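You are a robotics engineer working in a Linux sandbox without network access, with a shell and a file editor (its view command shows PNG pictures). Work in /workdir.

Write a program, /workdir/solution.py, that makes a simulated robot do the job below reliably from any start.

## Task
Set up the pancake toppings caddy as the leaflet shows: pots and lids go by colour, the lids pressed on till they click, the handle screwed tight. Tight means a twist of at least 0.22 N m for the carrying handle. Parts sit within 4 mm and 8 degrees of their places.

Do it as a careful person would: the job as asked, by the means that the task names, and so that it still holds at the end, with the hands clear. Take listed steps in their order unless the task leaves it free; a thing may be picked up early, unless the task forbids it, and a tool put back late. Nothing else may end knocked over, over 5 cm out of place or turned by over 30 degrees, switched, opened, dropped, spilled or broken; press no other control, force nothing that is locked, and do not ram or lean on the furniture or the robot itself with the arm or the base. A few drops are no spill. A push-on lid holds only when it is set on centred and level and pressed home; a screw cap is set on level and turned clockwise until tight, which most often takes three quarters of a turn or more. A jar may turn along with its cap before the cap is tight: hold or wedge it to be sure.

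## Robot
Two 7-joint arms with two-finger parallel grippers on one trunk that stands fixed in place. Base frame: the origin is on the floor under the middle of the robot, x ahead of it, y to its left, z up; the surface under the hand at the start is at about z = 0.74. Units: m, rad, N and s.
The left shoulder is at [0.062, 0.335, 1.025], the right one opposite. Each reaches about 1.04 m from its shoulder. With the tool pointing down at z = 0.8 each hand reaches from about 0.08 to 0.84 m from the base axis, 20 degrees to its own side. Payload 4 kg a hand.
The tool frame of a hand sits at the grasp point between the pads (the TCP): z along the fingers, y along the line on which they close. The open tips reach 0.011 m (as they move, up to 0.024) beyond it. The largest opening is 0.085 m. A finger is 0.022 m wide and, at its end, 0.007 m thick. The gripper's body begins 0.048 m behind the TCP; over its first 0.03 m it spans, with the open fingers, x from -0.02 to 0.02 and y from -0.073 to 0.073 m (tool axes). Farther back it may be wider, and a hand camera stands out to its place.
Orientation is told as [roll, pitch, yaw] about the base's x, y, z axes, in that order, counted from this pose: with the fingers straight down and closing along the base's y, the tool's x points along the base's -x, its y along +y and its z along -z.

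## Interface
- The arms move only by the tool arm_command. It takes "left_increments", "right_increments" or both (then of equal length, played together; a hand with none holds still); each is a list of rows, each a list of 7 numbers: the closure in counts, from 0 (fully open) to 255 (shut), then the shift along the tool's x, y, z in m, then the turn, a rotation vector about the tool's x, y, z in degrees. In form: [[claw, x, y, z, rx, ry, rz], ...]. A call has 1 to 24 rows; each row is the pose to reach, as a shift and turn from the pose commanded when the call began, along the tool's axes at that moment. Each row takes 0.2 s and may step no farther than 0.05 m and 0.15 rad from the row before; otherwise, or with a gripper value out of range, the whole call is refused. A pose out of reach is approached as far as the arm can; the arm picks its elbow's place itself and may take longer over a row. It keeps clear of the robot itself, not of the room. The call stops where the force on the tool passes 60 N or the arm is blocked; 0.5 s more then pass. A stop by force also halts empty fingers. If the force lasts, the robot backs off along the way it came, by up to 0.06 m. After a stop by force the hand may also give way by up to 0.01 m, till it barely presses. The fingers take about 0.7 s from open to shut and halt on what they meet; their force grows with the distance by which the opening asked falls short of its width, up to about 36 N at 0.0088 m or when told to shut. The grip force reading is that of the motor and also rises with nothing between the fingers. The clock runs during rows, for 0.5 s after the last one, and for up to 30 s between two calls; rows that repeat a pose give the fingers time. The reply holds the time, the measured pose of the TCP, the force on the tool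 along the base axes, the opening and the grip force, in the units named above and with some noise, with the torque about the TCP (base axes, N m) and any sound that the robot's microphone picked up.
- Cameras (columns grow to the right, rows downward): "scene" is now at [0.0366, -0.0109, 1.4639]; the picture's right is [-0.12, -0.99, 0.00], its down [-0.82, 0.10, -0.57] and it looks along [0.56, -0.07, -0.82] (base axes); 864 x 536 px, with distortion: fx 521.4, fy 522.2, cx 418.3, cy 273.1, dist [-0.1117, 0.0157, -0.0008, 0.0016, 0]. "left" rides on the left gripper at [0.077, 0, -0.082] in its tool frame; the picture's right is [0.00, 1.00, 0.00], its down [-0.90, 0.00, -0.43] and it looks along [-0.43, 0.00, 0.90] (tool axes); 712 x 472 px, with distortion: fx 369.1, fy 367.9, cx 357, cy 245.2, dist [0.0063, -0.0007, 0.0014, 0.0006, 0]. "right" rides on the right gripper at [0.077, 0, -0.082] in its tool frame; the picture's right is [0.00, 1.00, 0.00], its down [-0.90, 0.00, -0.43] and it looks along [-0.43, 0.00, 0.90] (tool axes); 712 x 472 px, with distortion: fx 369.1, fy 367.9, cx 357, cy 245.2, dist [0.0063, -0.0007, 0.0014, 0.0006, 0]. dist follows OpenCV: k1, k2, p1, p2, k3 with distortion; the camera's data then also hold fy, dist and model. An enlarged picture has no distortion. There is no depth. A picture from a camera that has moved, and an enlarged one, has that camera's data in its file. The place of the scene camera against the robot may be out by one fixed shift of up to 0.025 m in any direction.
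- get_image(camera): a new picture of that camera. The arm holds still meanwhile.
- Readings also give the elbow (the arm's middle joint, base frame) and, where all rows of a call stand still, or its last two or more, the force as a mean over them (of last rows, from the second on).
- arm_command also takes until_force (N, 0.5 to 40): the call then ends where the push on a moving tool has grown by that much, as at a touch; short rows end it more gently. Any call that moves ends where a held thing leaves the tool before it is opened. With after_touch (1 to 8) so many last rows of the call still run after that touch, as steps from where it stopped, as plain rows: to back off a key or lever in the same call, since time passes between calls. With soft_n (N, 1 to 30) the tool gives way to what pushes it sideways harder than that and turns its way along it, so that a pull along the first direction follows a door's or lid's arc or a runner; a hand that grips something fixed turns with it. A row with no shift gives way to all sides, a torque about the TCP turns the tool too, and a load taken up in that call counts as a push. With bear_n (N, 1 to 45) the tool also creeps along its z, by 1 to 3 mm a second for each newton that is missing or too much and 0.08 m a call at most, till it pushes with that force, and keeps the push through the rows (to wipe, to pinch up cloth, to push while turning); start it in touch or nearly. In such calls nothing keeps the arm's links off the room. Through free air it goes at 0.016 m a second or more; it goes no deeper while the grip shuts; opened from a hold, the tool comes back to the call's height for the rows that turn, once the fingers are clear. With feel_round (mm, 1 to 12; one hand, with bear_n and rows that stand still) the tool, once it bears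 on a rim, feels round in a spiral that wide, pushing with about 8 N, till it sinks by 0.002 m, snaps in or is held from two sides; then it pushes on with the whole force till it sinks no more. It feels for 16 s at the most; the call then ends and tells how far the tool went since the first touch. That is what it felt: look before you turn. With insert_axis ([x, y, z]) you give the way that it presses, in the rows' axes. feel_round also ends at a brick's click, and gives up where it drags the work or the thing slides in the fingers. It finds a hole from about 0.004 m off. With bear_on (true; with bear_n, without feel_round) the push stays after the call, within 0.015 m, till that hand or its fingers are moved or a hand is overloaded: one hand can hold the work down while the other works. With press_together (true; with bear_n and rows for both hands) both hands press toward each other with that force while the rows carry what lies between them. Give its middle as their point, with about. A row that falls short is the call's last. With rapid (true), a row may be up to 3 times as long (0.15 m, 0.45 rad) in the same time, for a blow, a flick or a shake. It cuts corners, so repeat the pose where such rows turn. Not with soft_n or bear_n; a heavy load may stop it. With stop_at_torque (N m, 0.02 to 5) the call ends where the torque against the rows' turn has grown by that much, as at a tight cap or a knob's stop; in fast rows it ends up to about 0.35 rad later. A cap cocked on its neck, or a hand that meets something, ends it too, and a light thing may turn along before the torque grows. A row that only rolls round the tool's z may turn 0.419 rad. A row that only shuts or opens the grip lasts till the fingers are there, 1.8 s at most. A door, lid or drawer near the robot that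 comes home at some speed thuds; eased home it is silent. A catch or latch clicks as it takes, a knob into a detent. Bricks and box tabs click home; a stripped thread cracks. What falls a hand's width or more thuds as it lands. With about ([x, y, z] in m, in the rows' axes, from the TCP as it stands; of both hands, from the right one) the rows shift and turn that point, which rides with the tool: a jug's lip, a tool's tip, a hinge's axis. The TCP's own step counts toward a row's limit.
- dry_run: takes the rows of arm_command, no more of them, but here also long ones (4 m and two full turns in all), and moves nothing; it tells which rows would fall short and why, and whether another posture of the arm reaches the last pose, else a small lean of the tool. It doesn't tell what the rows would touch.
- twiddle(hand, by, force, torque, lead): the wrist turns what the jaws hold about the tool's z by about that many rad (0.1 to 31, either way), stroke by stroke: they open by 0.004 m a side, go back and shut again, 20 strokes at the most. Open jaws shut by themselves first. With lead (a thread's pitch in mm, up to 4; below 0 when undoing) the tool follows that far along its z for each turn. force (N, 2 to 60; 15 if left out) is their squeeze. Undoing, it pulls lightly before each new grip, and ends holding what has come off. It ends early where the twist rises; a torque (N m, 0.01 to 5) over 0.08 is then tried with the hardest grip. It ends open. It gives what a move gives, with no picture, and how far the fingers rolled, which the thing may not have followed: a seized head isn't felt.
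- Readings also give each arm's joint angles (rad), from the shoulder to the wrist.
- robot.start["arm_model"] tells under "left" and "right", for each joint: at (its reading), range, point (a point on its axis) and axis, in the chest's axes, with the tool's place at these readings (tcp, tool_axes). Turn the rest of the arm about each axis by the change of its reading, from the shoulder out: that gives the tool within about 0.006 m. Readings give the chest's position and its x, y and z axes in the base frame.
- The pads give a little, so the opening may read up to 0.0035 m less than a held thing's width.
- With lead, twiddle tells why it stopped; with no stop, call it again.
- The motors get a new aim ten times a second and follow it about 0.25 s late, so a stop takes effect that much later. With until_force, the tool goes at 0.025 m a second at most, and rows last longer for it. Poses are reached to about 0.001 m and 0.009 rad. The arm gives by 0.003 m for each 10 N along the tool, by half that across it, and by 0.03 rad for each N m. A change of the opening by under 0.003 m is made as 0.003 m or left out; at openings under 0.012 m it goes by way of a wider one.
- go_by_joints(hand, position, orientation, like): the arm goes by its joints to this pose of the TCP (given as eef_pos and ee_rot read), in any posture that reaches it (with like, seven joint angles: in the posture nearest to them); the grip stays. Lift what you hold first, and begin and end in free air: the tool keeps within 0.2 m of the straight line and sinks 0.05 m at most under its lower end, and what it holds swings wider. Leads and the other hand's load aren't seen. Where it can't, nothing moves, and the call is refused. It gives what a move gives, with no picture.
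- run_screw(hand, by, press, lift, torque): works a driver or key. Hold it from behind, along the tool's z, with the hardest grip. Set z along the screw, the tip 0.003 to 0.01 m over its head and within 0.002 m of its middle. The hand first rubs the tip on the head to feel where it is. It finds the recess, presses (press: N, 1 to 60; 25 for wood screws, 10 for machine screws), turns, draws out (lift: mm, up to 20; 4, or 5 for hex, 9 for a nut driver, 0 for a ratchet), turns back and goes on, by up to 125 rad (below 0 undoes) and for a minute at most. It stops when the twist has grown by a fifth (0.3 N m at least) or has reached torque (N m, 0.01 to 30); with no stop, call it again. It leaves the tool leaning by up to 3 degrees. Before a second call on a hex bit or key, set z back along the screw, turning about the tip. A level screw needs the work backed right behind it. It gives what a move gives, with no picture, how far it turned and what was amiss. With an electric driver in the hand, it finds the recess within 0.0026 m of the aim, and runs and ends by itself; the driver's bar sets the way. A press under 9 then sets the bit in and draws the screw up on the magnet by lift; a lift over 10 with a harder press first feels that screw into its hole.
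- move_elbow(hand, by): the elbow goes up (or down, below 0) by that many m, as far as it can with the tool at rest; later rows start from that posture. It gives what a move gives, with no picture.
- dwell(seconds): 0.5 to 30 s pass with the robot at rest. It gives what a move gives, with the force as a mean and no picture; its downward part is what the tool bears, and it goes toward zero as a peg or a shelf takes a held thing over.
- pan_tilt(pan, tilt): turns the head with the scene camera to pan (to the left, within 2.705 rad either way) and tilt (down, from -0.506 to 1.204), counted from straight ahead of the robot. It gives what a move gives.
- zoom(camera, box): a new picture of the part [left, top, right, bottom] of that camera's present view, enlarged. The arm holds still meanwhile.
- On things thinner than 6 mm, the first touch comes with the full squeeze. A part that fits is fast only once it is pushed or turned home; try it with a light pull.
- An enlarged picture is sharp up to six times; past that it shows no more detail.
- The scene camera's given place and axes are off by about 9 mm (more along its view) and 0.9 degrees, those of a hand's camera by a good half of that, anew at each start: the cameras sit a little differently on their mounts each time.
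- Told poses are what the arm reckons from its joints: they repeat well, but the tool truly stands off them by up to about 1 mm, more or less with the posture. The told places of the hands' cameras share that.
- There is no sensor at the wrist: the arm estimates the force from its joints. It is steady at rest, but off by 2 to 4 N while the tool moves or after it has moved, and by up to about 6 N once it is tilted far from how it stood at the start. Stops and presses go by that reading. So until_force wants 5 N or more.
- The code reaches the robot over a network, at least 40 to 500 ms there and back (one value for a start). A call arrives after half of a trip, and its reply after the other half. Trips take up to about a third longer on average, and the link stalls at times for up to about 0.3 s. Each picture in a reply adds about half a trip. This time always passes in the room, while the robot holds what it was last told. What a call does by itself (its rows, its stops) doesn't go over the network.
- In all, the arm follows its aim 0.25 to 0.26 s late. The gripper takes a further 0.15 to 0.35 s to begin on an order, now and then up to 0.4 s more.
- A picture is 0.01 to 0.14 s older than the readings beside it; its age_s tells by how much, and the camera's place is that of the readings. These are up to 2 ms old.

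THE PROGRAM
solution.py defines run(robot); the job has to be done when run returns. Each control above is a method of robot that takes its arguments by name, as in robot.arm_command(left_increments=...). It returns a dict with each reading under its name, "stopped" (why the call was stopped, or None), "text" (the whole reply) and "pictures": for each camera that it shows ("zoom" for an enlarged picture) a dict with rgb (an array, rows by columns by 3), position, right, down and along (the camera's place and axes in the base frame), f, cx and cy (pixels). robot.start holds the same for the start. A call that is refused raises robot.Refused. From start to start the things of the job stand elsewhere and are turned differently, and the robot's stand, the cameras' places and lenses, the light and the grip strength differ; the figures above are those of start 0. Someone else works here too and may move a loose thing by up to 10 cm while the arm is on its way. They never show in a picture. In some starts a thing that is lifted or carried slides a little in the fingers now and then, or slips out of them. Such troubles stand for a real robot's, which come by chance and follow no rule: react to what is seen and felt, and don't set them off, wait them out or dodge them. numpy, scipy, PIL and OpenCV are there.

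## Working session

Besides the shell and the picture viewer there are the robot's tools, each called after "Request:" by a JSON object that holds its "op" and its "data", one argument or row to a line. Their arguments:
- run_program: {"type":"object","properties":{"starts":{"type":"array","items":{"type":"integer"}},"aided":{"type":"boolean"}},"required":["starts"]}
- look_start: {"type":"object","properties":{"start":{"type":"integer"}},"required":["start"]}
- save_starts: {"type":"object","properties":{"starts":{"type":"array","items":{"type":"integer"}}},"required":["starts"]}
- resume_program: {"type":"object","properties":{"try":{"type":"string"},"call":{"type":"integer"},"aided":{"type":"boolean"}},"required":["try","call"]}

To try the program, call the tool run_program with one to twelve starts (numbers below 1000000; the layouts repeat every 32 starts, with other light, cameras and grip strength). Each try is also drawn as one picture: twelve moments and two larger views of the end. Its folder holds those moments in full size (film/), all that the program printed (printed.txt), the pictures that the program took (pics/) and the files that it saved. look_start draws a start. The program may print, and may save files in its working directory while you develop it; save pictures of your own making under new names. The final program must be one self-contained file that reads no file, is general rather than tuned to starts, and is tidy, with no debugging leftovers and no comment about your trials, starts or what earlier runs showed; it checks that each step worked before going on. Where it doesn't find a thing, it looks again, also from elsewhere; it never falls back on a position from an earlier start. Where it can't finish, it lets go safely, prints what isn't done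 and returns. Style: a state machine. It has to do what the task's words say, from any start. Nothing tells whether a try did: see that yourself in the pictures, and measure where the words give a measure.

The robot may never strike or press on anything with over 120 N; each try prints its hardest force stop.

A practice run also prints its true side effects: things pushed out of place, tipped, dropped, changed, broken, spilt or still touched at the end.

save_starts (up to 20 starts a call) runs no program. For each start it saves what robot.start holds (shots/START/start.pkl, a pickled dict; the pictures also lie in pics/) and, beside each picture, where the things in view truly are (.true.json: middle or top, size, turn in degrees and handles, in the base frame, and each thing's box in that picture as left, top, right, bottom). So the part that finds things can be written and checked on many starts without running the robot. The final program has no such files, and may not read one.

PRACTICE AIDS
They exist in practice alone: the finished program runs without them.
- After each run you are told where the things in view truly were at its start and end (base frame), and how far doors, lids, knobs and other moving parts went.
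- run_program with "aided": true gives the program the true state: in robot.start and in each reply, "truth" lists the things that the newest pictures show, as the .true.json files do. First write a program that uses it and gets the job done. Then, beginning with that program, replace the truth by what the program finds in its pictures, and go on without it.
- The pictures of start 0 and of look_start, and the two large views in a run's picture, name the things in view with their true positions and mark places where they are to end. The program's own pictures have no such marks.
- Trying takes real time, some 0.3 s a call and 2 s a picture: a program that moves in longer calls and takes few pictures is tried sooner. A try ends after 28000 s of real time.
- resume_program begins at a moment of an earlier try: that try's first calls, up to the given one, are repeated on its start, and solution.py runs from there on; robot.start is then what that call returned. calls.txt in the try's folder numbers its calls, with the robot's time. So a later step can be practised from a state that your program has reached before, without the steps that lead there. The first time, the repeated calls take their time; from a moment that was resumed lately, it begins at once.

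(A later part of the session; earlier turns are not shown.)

View /tmp/a.png

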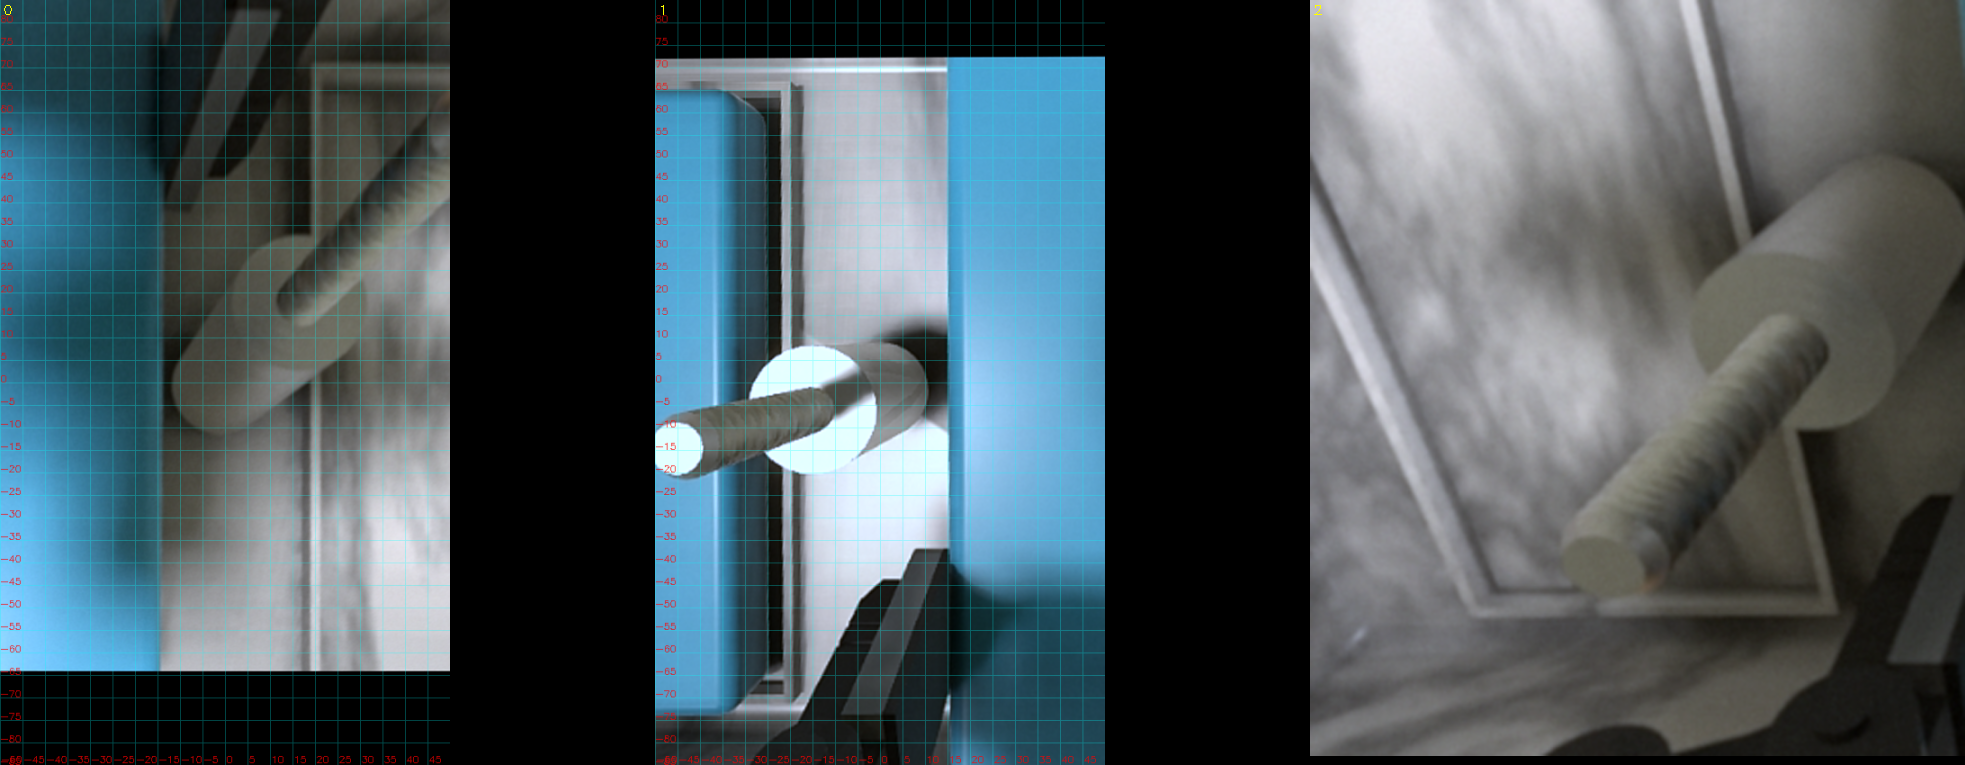

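```bash
cd /workdir && ls && ls src dev runs && wc -l src/*.py
```

```text
dev
pics
runs
shots
solution.py
src
start0
dev:
base.py
build.sh
colors.py
debug.py
exp1.py
exp2.py
exp3.py
handles.pkl
lib.py
mont.py
replay.py
t1.py
t10.py
t11.py
t12.py
t13.py
t14.py
t15.py
t16.py
t17.py
t18.py
t19.py
t2.py
t20.py
t21.py
t3.py
t4.py
t5.py
t6.py
t7.py
t8.py
t9.py

runs:
002_start1
003_start0
004_start0
005_start1
005_start2
005_start3
005_start4
005_start5
005_start6
005_start7
005_start8
006_start0
006_start10
006_start11
006_start12
006_start13
006_start14
006_start15
006_start9
007_start0
008_start2
009_start6
010_start6
011_start6
012_start1
012_start6

src:
00_head.py
10_geometry.py
20_models.py
30_vision.py
40_arm.py
50_things.py
60_planning.py
70_job.py
   18 src/00_head.py
  155 src/10_geometry.py
  127 src/20_models.py
  331 src/30_vision.py
  190 src/40_arm.py
  268 src/50_things.py
  134 src/60_planning.py
  381 src/70_job.py
 1604 total
```

```bash
cd /workdir && cat src/00_head.py src/10_geometry.py src/20_models.py
```

```text
"""Sets up the pancake toppings caddy in the leaflet's order.

Two ice packs go into the cooler, the deck goes on top and the handle is screwed onto the post;
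then come the pots and their lids, by colour, and last the four spoons. `Job` is the state machine.
"""

import contextlib
import copy
import enum
import functools
import itertools
from collections import Counter, namedtuple

import cv2
import numpy as np
from scipy.spatial import ConvexHull
from scipy.spatial.transform import Rotation

# --------------------------------------------------------------------------------------
# Geometry: a pose is a 4 x 4 matrix in metres; bodies are convex.
# --------------------------------------------------------------------------------------

TABLE = 0.74
FINGERS_DOWN = np.diag([-1.0, 1.0, -1.0])


def pose(position=(0, 0, 0), rotation=None):
    result = np.eye(4)
    result[:3, 3] = position
    if rotation is not None:
        result[:3, :3] = rotation
    return result


def shift(x=0.0, y=0.0, z=0.0):
    return pose((x, y, z))


def turn(axis, angle):
    i, j = {"x": (1, 2), "y": (2, 0), "z": (0, 1)}[axis]
    result = np.eye(4)
    result[[i, j, j, i], [i, j, i, j]] = np.cos(angle), np.cos(angle), np.sin(angle), -np.sin(angle)
    return result


def level(position, yaw=0.0):
    return pose(position) @ turn("z", yaw)


def from_step(step):
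    return pose(step[:3], Rotation.from_rotvec(step[3:]).as_matrix())


def to_step(transform):
    return np.r_[transform[:3, 3], Rotation.from_matrix(transform[:3, :3]).as_rotvec()]


def inverse(transform):
    back = transform[:3, :3].T
    return pose(-back @ transform[:3, 3], back)


def moved(transform, points):
    return np.asarray(points, float) @ transform[:3, :3].T + transform[:3, 3]


def place_of(transform):
    return transform[:3, 3]


def tilt_of(transform):
    return np.arccos(np.clip(transform[2, 2], -1, 1))


def bearing(vector):
    return np.arctan2(vector[1], vector[0])


def wrapped(angle):
    return (angle + np.pi) % (2 * np.pi) - np.pi


def length(vector):
    return float(np.linalg.norm(vector))


def apart(first, second):
    return length(place_of(first) - place_of(second))


def turns(degrees):
    """Turns about z, so many degrees apart."""
    return [turn("z", angle) for angle in np.radians(np.arange(0, 360, degrees))]


def disc(radius, z, x=0.0, y=0.0):
    angles = np.linspace(0, 2 * np.pi, 48, endpoint=False)
    return np.c_[x + radius * np.cos(angles), y + radius * np.sin(angles), np.full(len(angles), z)]


def lathe(profile, x=0.0, y=0.0):
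    """A body of revolution from (radius, height) pairs."""
    return np.vstack([disc(radius, z, x, y) for radius, z in profile])


def block(low, high):
    return np.array(list(itertools.product(*zip(low, high))), float)


def panel(half_x, half_y, z):
    return block((-half_x, -half_y, z), (half_x, half_y, z))[::2]


def rounded_block(half_x, half_y, height, radius):
    directions = np.array([(np.cos(a) * np.cos(b), np.sin(a) * np.cos(b), np.sin(b))
                           for a in np.radians(np.arange(7.5, 360, 15))
                           for b in np.radians(np.arange(-82.5, 90, 15))])
    core = np.array([half_x, half_y, height / 2]) - radius
    return np.sign(directions) * core + radius * directions + (0, 0, height / 2)


class Solid:
    """A convex body, for clearance and for lines of sight."""

    def __init__(self, points, planes=None):
        if planes is None:
            hull = ConvexHull(points)
            points, planes = points[hull.vertices], np.unique(hull.equations.round(4), axis=0)
        self.points, self.planes = points, planes
        self.low, self.high = points.min(0), points.max(0)

    def at(self, where):
        return Solid(moved(where, self.points), self.planes @ inverse(where))

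    def distance(self, points, horizon):
        """How near the points come, if that is less than the horizon."""
        reach = max(horizon, 0)
        near = points[np.all((points > self.low - reach) & (points < self.high + reach), axis=1)]
        return (near @ self.planes[:, :3].T + self.planes[:, 3]).max(1).min(initial=horizon)

    def hides(self, eye, points, margin=0.002):
        """Which points lie behind the body, grown by the margin, as seen from the eye."""
        rays = points - eye
        spans = np.linalg.norm(rays, axis=1)
        beside = np.linalg.norm(np.cross(rays, (self.low + self.high) / 2 - eye), axis=1) / spans
        hidden = beside < length(self.high - self.low) / 2 + margin
        slopes = rays[hidden] @ self.planes[:, :3].T + 1e-12
        crossings = (margin - self.planes @ np.r_[eye, 1]) / slopes
        enter, leave = np.where(slopes < 0, crossings, 0).max(1), np.where(slopes > 0, crossings, 9).min(1)
        hidden[hidden] = enter < np.minimum(leave, 1 - 3 * margin / spans[hidden])
        return hidden

    def skin(self, spacing):
        """Points spread over the surface."""
        clouds = [self.points]
        for a, b, c in self.points[ConvexHull(self.points).simplices]:
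            count = int(max(length(a - b), length(b - c), length(c - a)) / spacing * 1.5) + 1
            i, j = np.tril_indices(count + 1)
            clouds.append(a + np.outer(count - i, b - a) / count + np.outer(j, c - a) / count)
        cloud = np.vstack(clouds)
        return cloud[np.unique(np.round(cloud / spacing), axis=0, return_index=True)[1]]


def clearance(points, solids, horizon):
    """How near the points come to the solids or the table, up to the horizon."""
    low, high = points.min(0) - horizon, points.max(0) + horizon
    least = min(horizon, 3 * (points[:, 2].min() - TABLE))
    for solid in solids:
        if (solid.high > low).all() and (solid.low < high).all():
            least = solid.distance(points, least)
    return least


# --------------------------------------------------------------------------------------
# Models. Each has its origin in the middle of its foot, with z up.
# --------------------------------------------------------------------------------------

# A convex body whose outline shows in `colour`; it `hides` the outlines that fall within it.
# An "opening" is an edge of any colour, and a "line" is such an edge seen through the opening.
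Outline = namedtuple("Outline", "points colour hides", defaults=(True,))
LINES = ("opening", "line")


class Model:
    """`alike` lists the turns that leave the thing as it is.

    Its solid `bodies`, and the `patches` of colour by which it is searched for, default to its outlines.
    """

    def __init__(self, outlines, alike=(np.eye(4),), bodies=None, patches=None):
        self.outlines, self.alike = outlines, alike
        self.patches = patches or [outline for outline in outlines if outline.colour not in LINES]
        self.colour = outlines[0].colour
        self.round = len(alike) > 2
        self.solids = [Solid(body) for body in bodies or [outline.points for outline in outlines]]
        self.points = np.vstack([solid.points for solid in self.solids])
        self.middle = (self.points.min(0) + self.points.max(0)) / 2
        self.radius = np.linalg.norm(self.points - self.middle, axis=1).max()

    def skin(self):
        return np.vstack([solid.skin(0.008) for solid in self.solids])

    def at(self, where):
        return [solid.at(where) for solid in self.solids]


CORNERS = {"red": (1, -1), "green": (-1, -1), "yellow": (1, 1), "blue": (-1, 1)}
HOLES = {colour: (0.050 * x, 0.039 * y) for colour, (x, y) in CORNERS.items()}
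SOCKETS = {colour: (0.095 * x, 0.039 * y) for colour, (x, y) in CORNERS.items()}
RACK_HOLES = [shift(x, 0, 0.008) for x in (0.075, 0.025, -0.025, -0.075)]

COOLER = Model(
    [Outline(rounded_block(0.115, 0.086, 0.052, 0.005), "marble", False),
     Outline(panel(0.105, 0.076, 0.0485), "opening", False), Outline(panel(0.105, 0.076, 0.014), "line", False)]
    + [Outline(panel(0.030, 0.068, 0.018) + (x, 0, 0), "line", False) for x in (0.05, -0.05)], turns(180),
    [block((x, -0.086, 0), (x + 0.010, 0.086, 0.052)) for x in (-0.115, 0.105)]
    + [block((-0.115, y, 0), (0.115, y + 0.010, 0.052)) for y in (-0.086, 0.076)]
    + [block((-0.115, -0.086, 0), (0.115, 0.086, 0.010)),
       lathe([(0.011, 0), (0.011, 0.044)]), lathe([(0.004, 0.044), (0.004, 0.086)])])
ICE_PACK = Model([Outline(rounded_block(0.027, 0.065, 0.017, 0.003), "ice")], turns(180),
                 [block((-0.027, -0.065, 0), (0.027, 0.065, 0.017))])
DECK_PLATE = block((-0.115, -0.086, 0.005), (0.115, 0.086, 0.013))
DECK_STUBS = [lathe([(0.014, 0.013), (0.014, 0.029)])] + [
    lathe([(0.0105, 0.013), (0.0105, 0.025)], x, y) for x, y in SOCKETS.values()]
DECK = Model(
    [Outline(DECK_PLATE, "wood", False)]
    + [Outline(disc(0.0325, 0.013, x, y), colour, False) for colour, (x, y) in HOLES.items()]
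    + [Outline(stub, None) for stub in DECK_STUBS],
    bodies=[DECK_PLATE, block((-0.104, -0.075, 0), (0.104, 0.075, 0.005))] + DECK_STUBS)
HANDLE = Model([Outline(lathe(profile), "black") for profile in (
    [(0.008, 0.041), (0.018, 0.047), (0.018, 0.061), (0.0172, 0.0632), (0.015, 0.064)],
    [(0.008, 0.024), (0.008, 0.041)],
    [(0.011, 0), (0.011, 0.016), (0.008, 0.024)])], turns(15))
POT_BODY = lathe([(0.026, 0), (0.026, 0.052)])
POTS = {colour: Model([Outline(disc(0.0259, 0.0515), colour, False)], turns(15), [POT_BODY],
                      [Outline(POT_BODY, colour, False)] + [Outline(disc(0.022, 0.049), "cream")] * (colour == "blue"))
        for colour in CORNERS}
LIDS = {colour: Model([Outline(lathe([(0.0287, 0), (0.0287, 0.010)]), colour),
                       Outline(lathe([(0.0095, 0.010), (0.0090, 0.024)]), colour)], turns(15))
        for colour in CORNERS}
SPOON = Model([Outline(lathe([(0.0055, 0), (0.0055, 0.080)]), "black"),
               Outline(lathe([(0.003, 0.080), (0.012, 0.097), (0.012, 0.113), (0.005, 0.123)]) * (1, 0.35, 1), None)])
RACK = Model([Outline(block((-0.097, -0.024, 0), (0.100, 0.024, 0.030)), "wood"),
              Outline(block((0.100, -0.024, 0), (0.150, 0.024, 0.008)), "wood"),
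              Outline(lathe([(0.0035, 0.008), (0.0035, 0.020)], 0.128), None)])


def on_leaflet(points):
    """From (rightward, upward) on the leaflet's leaning board to its model's frame."""
    across, upward = np.array(points, float).T[:2]
    return np.c_[upward * np.sin(0.52), -across, upward * np.cos(0.52)]


LEAFLET_BOARD = on_leaflet(block((-0.212, 0), (0.212, 0.305)))
LEAFLET = Model(
    [Outline(on_leaflet(block((0.054, 0.013), (0.146, 0.082))), "wood", False),
     Outline(on_leaflet([(0.032, 0.250), (0.088, 0.233), (0.070, 0.201), (0.010, 0.223)]), "wood", False),
     Outline(on_leaflet([(-0.068, 0.248), (-0.048, 0.243), (-0.067, 0.217), (-0.083, 0.222)]), "ice", False)]
    + [Outline(on_leaflet(disc(0.013, 0, 0.100 + 0.020 * x, 0.0475 + 0.0155 * y)), colour, False)
       for colour, (x, y) in CORNERS.items()],
    bodies=[np.vstack([LEAFLET_BOARD, LEAFLET_BOARD * (1.3, 1, 0)])])

# The wall, and the end of the table where other work stands.
SURROUNDINGS = [Solid(block((0.98, -1.0, TABLE), (1.2, 1.0, 1.6))), Solid(block((0.3, 0.62, TABLE), (1.0, 1.0, 0.95)))]

FULL_OPENING = 0.085
FINGER_HALF_WIDTH = 0.011
HAND_CAMERA = np.array([0.077, 0.0, -0.082])
WRIST = np.array([0.0, 0.0, -0.309])
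HAND_BODY = [Solid(body) for body in (
    block((-0.016, -0.022, -0.095), (0.016, 0.022, -0.047)),
    lathe([(0.038, -0.092), (0.040, -0.160), (0.047, -0.200), (0.047, -0.360)]),
    block((-0.056, -0.022, -0.123), (-0.030, 0.022, -0.078)),
    block((0.060, -0.016, -0.120), (0.098, 0.016, -0.079)),
    block((0.035, -0.047, -0.182), (0.079, 0.047, -0.124)))]

Hand = namedtuple("Hand", "fingers solids skin")


def finger_reach(opening):
    """How far the finger tips stand beyond the tool point; they swing on a link."""
    return np.sqrt(0.0575 ** 2 - (opening / 2 - 0.0055) ** 2) - 0.033


@functools.cache
def hand_model(opening_mm):
    """The gripper and the wrist in the tool frame: the fingers' model, all solids, and points over their surface."""
    half, tip = opening_mm / 2000, finger_reach(opening_mm / 1000)
    linkage = [(0.0135, half, tip - 0.038), (0.0135, half + 0.014, tip - 0.036), (0.0135, half + 0.032, tip - 0.044),
               (0.0135, 0.064 + 0.2 * half, -0.062 - 0.65 * half), (0.0195, 0.006, -0.085),
               (0.0195, half + 0.002, tip - 0.058)]
    finger = [Outline(block((-FINGER_HALF_WIDTH, half, tip - 0.038), (FINGER_HALF_WIDTH, half + 0.0075, tip)), "black"),
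              Outline(block((-0.009, half + 0.0075, tip - 0.038), (0.009, half + 0.0135, tip - 0.006)), None),
              Outline(np.array([(side * x, y, z) for x, y, z in linkage for side in (-1, 1)]), None)]
    fingers = Model(finger + [outline._replace(points=outline.points * (1, -1, 1)) for outline in finger])
    skin = [solid.skin(0.006) for solid in fingers.solids] + [solid.skin(0.012) for solid in HAND_BODY]
    return Hand(fingers, fingers.solids + HAND_BODY, np.vstack(skin))
```

```bash
cd /workdir && cat src/30_vision.py
```

```text
# --------------------------------------------------------------------------------------
# Vision: outlines of the models are matched to colour edges in the pictures.
# --------------------------------------------------------------------------------------

# Colours as multiples of the table's colour, and the least saturation at which they count.
COLOURS = {
    "red": ((0.95, 0.27, 0.23), 0.35), "green": ((0.32, 0.66, 0.29), 0.30),
    "yellow": ((1.20, 0.93, 0.16), 0.66), "blue": ((0.25, 0.48, 0.97), 0.35),
    "ice": ((0.44, 0.97, 1.27), 0.35), "wood": ((1.05, 0.77, 0.48), 0.28),
}
HUE_TOLERANCE = {"red": 0.40, "green": 0.40, "yellow": 0.25, "blue": 0.25, "ice": 0.22, "wood": 0.22}

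# Where a colour is probed, as distances outward from its outline, and with what weight.
PROBES = {"marble": {-0.045: 0.4, -0.025: 0.3, -0.005: 0.3, 0.010: -0.5, 0.020: -0.5}}

WORK_AREA = np.array([(0.26, -0.66), (0.98, 0.62)])

Trace = namedtuple("Trace", "points normals pixels found merits")


def ramp(value, low, high):
    return np.clip((value - low) / (high - low), 0, 1)


def tint(rgb, colour):
    """Each pixel's saturation toward the colour, and how well its hue agrees (0 to 1)."""
    wanted = np.float32(COLOURS[colour][0]) - np.mean(COLOURS[colour][0], dtype=np.float32)
    brightness = rgb.mean(-1)
    chroma = rgb - brightness[..., None]
    along = chroma @ wanted / length(wanted)
    hue_error = np.arccos(np.clip(along / (np.linalg.norm(chroma, axis=-1) + 1e-6), -1, 1))
    return along / (brightness + 0.02), ramp(hue_error / HUE_TOLERANCE[colour], 1.3, 0.7)


def blueness(rgb):
    return (rgb[..., 2] - rgb[..., 0]) / (rgb[..., 2] + rgb[..., 0] + 0.05)


def likeness(rgb, colour):
    """How much each pixel looks like the colour, from 0 to 1."""
    if colour == "black":
        return ramp(rgb.max(-1), 0.50, 0.34)
    if colour == "cream":
        return ramp(rgb.min(-1) / cv2.blur(rgb.mean(-1), (61, 61)), 1.1, 1.3)
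    if colour == "marble":
        grey = np.ptp(cv2.blur(rgb, (3, 3)), axis=-1) < 0.14 * rgb.mean(-1)
        blue = cv2.GaussianBlur(blueness(rgb) * grey, (0, 0), 1.5)
        return np.where(grey, ramp(cv2.dilate(blue, np.ones((5, 5))), -0.01, 0.05), 0.3)
    saturation, hue = tint(rgb, colour)
    return hue * ramp(saturation / COLOURS[colour][1], 0.8, 1.2)


class Camera:
    """What is learnt about one camera: the error of its mount and its colour cast."""

    def __init__(self, first_picture):
        self.mount_error = np.eye(4)
        pixels = first_picture["rgb"].reshape(-1, 3).astype(np.float32)
        self.white = np.median(pixels[pixels.sum(1) > np.median(pixels.sum(1))], axis=0)


class View:
    """One picture, with the solids that stand in the way of the view."""

    def __init__(self, picture, camera, screens=()):
        self.camera = camera
        axes = np.c_[picture["right"], picture["down"], picture["along"]]
        self.told = pose(picture["position"], Rotation.from_matrix(axes).as_matrix())
        self.focal = np.array([picture["f"], picture.get("fy", picture["f"])])
        self.centre = np.array([picture["cx"], picture["cy"]])
        self.distortion = np.array(picture.get("dist", np.zeros(5)), float)
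        self.rgb = picture["rgb"].astype(np.float32) / camera.white
        self.size = np.array(self.rgb.shape[1::-1])
        self.screens = list(screens)

    @property
    def frame(self):
        return self.told @ self.camera.mount_error

    def behind(self, solids):
        """The same picture with more solids in the way."""
        view = copy.copy(self)
        view.screens = self.screens + solids
        return view

    def scale(self, where):
        """Pixels to the metre at a pose."""
        return self.focal[0] / max(apart(self.frame, where), 0.03)

    def project(self, points):
        local = moved(inverse(self.frame), points)
        depth = np.maximum(local[..., 2], 0.005)
        x, y = local[..., 0] / depth, local[..., 1] / depth
        k1, k2, p1, p2, k3 = self.distortion
        r2 = np.minimum(x * x + y * y, 2.0)
        radial = 1 + r2 * (k1 + r2 * (k2 + r2 * k3))
        near = x * x + y * y < 2.0
        return np.stack([x * radial + near * (2 * p1 * x * y + p2 * (r2 + 2 * x * x)),
                         y * radial + near * (p1 * (r2 + 2 * y * y) + 2 * p2 * x * y)],
                        -1) * self.focal + self.centre

    def on_plane(self, pixels, z):
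        """Where the rays through the pixels meet the level plane at height z."""
        matrix = np.array([[self.focal[0], 0, self.centre[0]], [0, self.focal[1], self.centre[1]], [0, 0, 1]])
        flat = cv2.undistortPoints(np.array(pixels, float).reshape(-1, 1, 2), matrix, self.distortion)[:, 0]
        rays = np.c_[flat, np.ones(len(flat))] @ self.frame[:3, :3].T
        eye = place_of(self.frame)
        return eye + rays * ((z - eye[2]) / np.minimum(rays[:, 2:], -1e-3))

    def sample(self, pixels):
        pixels = np.clip(pixels, -9, 2000).astype(np.float32)
        return cv2.remap(self.rgb, pixels[..., 0], pixels[..., 1], cv2.INTER_LINEAR)

    def shows(self, pixels, margin=2):
        return np.all((pixels > margin) & (pixels < self.size - 1 - margin), axis=-1)

    def sees(self, points, screens):
        eye = place_of(self.frame)
        return ~np.any([np.zeros(len(points), bool)] + [screen.hides(eye, points) for screen in screens], axis=0)

    def hull(self, points):
        """The convex outline of a body: its corners in the picture and their indices."""
        pixels = self.project(points)
        order = cv2.convexHull(pixels.astype(np.float32), returnPoints=False)[:, 0]
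        return pixels[order], order


def outward_normals(corners):
    sides = np.roll(corners, -1, 0) - corners
    lengths = np.linalg.norm(sides, axis=1) + 1e-9
    return np.c_[sides[:, 1], -sides[:, 0]] / lengths[:, None], lengths


def covered(corners, pixels, margin):
    normals, _ = outward_normals(corners)
    return (pixels @ normals.T - np.sum(corners * normals, 1)).max(1) < margin


def visible_edges(view, outlines, where, screens):
    """Evenly spaced points on each outline: (colour, model points, pixels, outward normals)."""
    hulls = [view.hull(moved(where, outline.points)) for outline in outlines]
    edges = []
    for index, (outline, (corners, order)) in enumerate(zip(outlines, hulls)):
        if outline.colour is None or len(order) < 3:
            continue
        normals, lengths = outward_normals(corners)
        ends = np.cumsum(lengths)
        along = (np.arange(count := int(np.clip(ends[-1] / 4, 24, 200))) + 0.5) * ends[-1] / count
        side = np.searchsorted(ends, along)
        share = (1 - (ends[side] - along) / lengths[side])[:, None]
        points = outline.points[order[side]] * (1 - share) + outline.points[np.roll(order, -1)[side]] * share
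        pixels = view.project(moved(where, points))
        keep = view.shows(pixels, 4)
        for other, (other_corners, _) in enumerate(hulls):
            if other != index and outlines[other].hides:
                keep &= ~covered(other_corners, pixels, 1.0)
            if outline.colour == "line" and outlines[other].colour == "opening":
                keep &= covered(other_corners, pixels, -2.0)
        if keep.any():
            edges.append((outline.colour, points[keep], pixels[keep], normals[side][keep]))
    if not edges:
        return []
    in_sight = view.sees(moved(where, np.vstack([edge[1] for edge in edges])), screens)
    shares = np.split(in_sight, np.cumsum([len(edge[1]) for edge in edges]))
    return [(colour, *(column[keep] for column in columns))
            for (colour, *columns), keep in zip(edges, shares) if keep.any()]


def edge_merit(rgb, colour):
    """Along profiles sampled every half pixel: edge strength, and how much it looks like the body's edge."""
    inside, outside = np.s_[:, 2:-10], np.s_[:, 10:-2]
    change = rgb[:, 2:] - rgb[:, :-2]
    if colour == "marble":
        summed = np.cumsum(blueness(rgb), axis=1)
        merit = ramp((2 * summed[:, 6:-6] - summed[:, :-12] - summed[:, 12:]) / 6, 0, 0.02)
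    elif colour in LINES:
        merit = ramp(np.linalg.norm(change, axis=-1)[:, 5:-5], 0.01, 0.08)
    elif colour == "black":
        brightness = rgb.mean(-1)
        merit = ramp(brightness[inside], 0.60, 0.40) * ramp(brightness[outside] / (brightness[inside] + 0.02), 1.2, 2.0)
    else:
        change -= change.mean(-1, keepdims=True)
        saturation, hue = tint(rgb, colour)
        merit = hue[inside] * ramp((saturation[inside] - saturation[outside]) / COLOURS[colour][1], 0.1, 0.6)
    return np.linalg.norm(change, axis=-1), merit


def trace(view, outlines, where, reach):
    """Searches across the model's outlines, `reach` metres each way, for the real edges."""
    span = int(np.clip(reach * view.scale(where), 2, 40)) + 3
    offsets = np.arange(-2 * span, 2 * span + 1) / 2
    parts = [(np.zeros((0, 3)), np.zeros((0, 2)), np.zeros((0, 2)), np.zeros(0, bool), np.zeros((0, 4 * span - 11)))]
    for colour, points, pixels, normals in visible_edges(view, outlines, where, view.screens):
        across = pixels[:, None] + offsets[:, None] * normals[:, None]
        tangents = normals[:, None, ::-1] * (1, -1)
        sideways = range(-7, 8) if colour in ("marble", *LINES) else range(-1, 2)
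        strength, merit = edge_merit(np.mean([view.sample(across + k * tangents) for k in sideways], axis=0), colour)
        before, here, after = strength[:, 4:-6], strength[:, 5:-5], strength[:, 6:-4]
        merit = merit * ((here >= before) & (here > after)) * here / (here + 0.04) * view.shows(across[:, 6:-6], 4)
        best = np.arange(len(points)), np.argmax(merit * (1 - 0.5 * (offsets[6:-6] / span) ** 2), axis=1)
        bend = np.minimum(before[best] - 2 * here[best] + after[best], -1e-6)
        offset = offsets[6:-6][best[1]] + 0.25 * (before[best] - after[best]) / bend
        parts.append((points, normals, pixels + offset[:, None] * normals, merit[best] > 0.12, merit))
    return Trace(*(np.concatenate(column) for column in zip(*parts)))


def misses(view, edges, where):
    """By how many pixels the traced edges lie outside the model's outline."""
    return np.sum((edges.pixels - view.project(moved(where, edges.points))) * edges.normals, 1)


class Fit:
    """A model's pose under adjustment; `freedom` is how far it may be out along and about the pivot's axes."""

    def __init__(self, model, where, freedom, pivot=None):
        self.frame = self.guess = pose(moved(where, model.middle)) if pivot is None else pivot
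        self.offset = inverse(self.frame) @ where
        self.outlines = [outline._replace(points=moved(self.offset, outline.points)) for outline in model.outlines]
        self.freedom = np.maximum(freedom, 1e-6)
        self.traces = []
        self.matched = self.in_sight = 0

    @property
    def where(self):
        return self.frame @ self.offset

    @property
    def support(self):
        """The share of the outline in sight that lies on real edges."""
        return self.matched / max(self.in_sight, 12)

    def vote(self, views, reach):
        """Tries all shifts and turns on the table within reach, and takes the one that meets the most edges."""
        steps = np.linspace(-reach, reach, 25)
        swing = min(reach / np.linalg.norm(self.outlines[0].points, axis=1).max(), self.freedom[5], 0.3)
        trials = np.array(list(itertools.product(steps, steps, np.linspace(-swing, swing, 1 + 10 * (swing > 0.01)))))
        votes = -0.01 * np.linalg.norm(trials, axis=1)
        for view in views:
            edges = trace(view, self.outlines, self.frame, 1.5 * reach)
            if edges.found.any():
                rates = [(misses(view, edges, self.frame) - misses(view, edges, self.frame @ nudge)) * 2000
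                         for nudge in (shift(x=0.001), shift(y=0.001), turn("z", 0.001))]
                blur = max(1.5, (steps[1] - steps[0]) * view.scale(self.frame))
                merits = cv2.GaussianBlur(np.pad(edges.merits, ((0, 0), (8, 8))), (31, 1), blur)
                columns = np.clip(trials @ rates + merits.shape[1] / 2, 0, merits.shape[1] - 1).astype(int)
                votes += merits[np.arange(len(merits)), columns].sum(1)
        x, y, yaw = trials[votes.argmax()]
        self.frame = self.frame @ level((x, y, 0), yaw)
        return self

    def refine(self, views, reach):
        """Moves the model onto the edges, searching less far in each round."""
        for reach in np.geomspace(reach, 0.001, 1 + int(np.log2(reach / 0.0007))):
            self.traces = [(view, trace(view, self.outlines, self.frame, reach)) for view in views]
            adjust([self], reach)
        matches = [edges.found & (np.abs(misses(view, edges, self.frame)) < max(1.2, 0.0007 * view.scale(self.frame)))
                   for view, edges in self.traces]
        self.matched = sum(int(match.sum()) for match in matches)
        self.in_sight = sum(len(match) for match in matches)
        return self


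def adjust(fits, reach, camera=None, camera_freedom=np.ones(6)):
    """Robust least squares over the fits' traced edges, for their poses and optionally a camera's mount."""
    spread = np.concatenate([fit.freedom for fit in fits] + [camera_freedom])
    first_mount = camera.mount_error if camera else None
    widths = np.geomspace(reach, 0.0004, 8) if camera else reach * np.array([1.0, 0.5, 0.3, 0.3])
    for width in widths:
        strayed = [to_step(inverse(fit.guess) @ fit.frame) for fit in fits]
        strayed.append(to_step(inverse(first_mount) @ camera.mount_error) if camera else np.zeros(6))
        matrix, pull = np.diag(spread ** -2.0), -np.concatenate(strayed) / spread ** 2
        for i, fit in enumerate(fits):
            for view, edges in fit.traces:
                to_camera = inverse(view.frame) @ fit.frame
                local = moved(to_camera, edges.points)
                slope = edges.normals * view.focal / local[:, 2:]
                slope = np.c_[slope, -np.sum(slope * local[:, :2], 1) / local[:, 2]]
                own = slope @ to_camera[:3, :3]
                jacobian = np.zeros((len(local), len(spread)))
                jacobian[:, 6 * i:6 * i + 6] = np.c_[own, np.cross(edges.points, own)]
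                if view.camera is camera:
                    jacobian[:, -6:] = -np.c_[slope, np.cross(local, slope)]
                error = misses(view, edges, fit.frame)
                weight = 0.3 * edges.found / (1 + (error / max(width * view.scale(fit.frame), 0.8)) ** 2) ** 2
                matrix += jacobian.T @ (jacobian * weight[:, None])
                pull += jacobian.T @ (error * weight)
        steps = np.linalg.solve(matrix, pull).reshape(-1, 6)
        for fit, step in zip(fits, steps):
            fit.frame = fit.frame @ from_step(step)
        if camera:
            camera.mount_error = camera.mount_error @ from_step(steps[-1])


def search(view, outlines, stances, around, radius, count):
    """Slides each stance over the table; returns the best (score, pose) pairs for colour inside and none outside."""
    cell, rim = 0.003, 80
    half = int(radius / cell) + rim
    grid = np.moveaxis(np.mgrid[-half:half + 1, -half:half + 1], 0, -1) * cell + around[:2]
    open_view = np.ones(view.rgb.shape[:2], np.float32)
    for screen in view.screens:
        cv2.fillConvexPoly(open_view, view.hull(screen.points)[0].astype(np.int32), 0)
    colour_map = functools.cache(lambda colour: likeness(view.rgb, colour).astype(np.float32) * open_view)

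    @functools.cache
    def layer(colour, height):
        pixels = view.project(np.dstack([grid, np.full(grid.shape[:2], height)])).astype(np.float32)
        return cv2.blur(cv2.remap(colour_map(colour), pixels[..., 0], pixels[..., 1], cv2.INTER_LINEAR), (3, 3))

    middle = view.on_plane([view.size / 2], TABLE)[0] * (1, 1, 0)
    inner = 2 * (half - rim) + 1
    scores = np.zeros((len(stances), inner, inner), np.float32)
    for score, stance in zip(scores, stances):
        where = pose(middle) @ stance
        edges = visible_edges(view, outlines, where, [])
        for colour, points, pixels, normals in edges:
            some = slice(None, None, len(points) // 24 + 1)
            heights = moved(where, points[some])[:, 2].round(2)
            for offset, sign in PROBES.get(colour, {-0.003: 1, 0.007: -1}).items():
                probes = view.on_plane(pixels[some] + normals[some] * offset * view.scale(where), heights[:, None])
                cells = np.clip(np.round((probes - middle)[:, :2] / cell).astype(int) + rim, 0, 2 * rim)
                for (i, j), height in zip(cells, heights):
                    score += layer(colour, height)[i:i + inner, j:j + inner] * np.float32(sign / len(heights) / len(edges))
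    places = grid[rim:-rim, rim:-rim]
    best, results = scores.max(0) * np.all((places > WORK_AREA[0]) & (places < WORK_AREA[1]), axis=-1), []
    for _ in range(count):
        i, j = np.unravel_index(best.argmax(), best.shape)
        results.append((best[i, j], shift(*places[i, j]) @ stances[scores[:, i, j].argmax()]))
        cv2.circle(best, (int(j), int(i)), 9, -1.0, -1)
    return results
```

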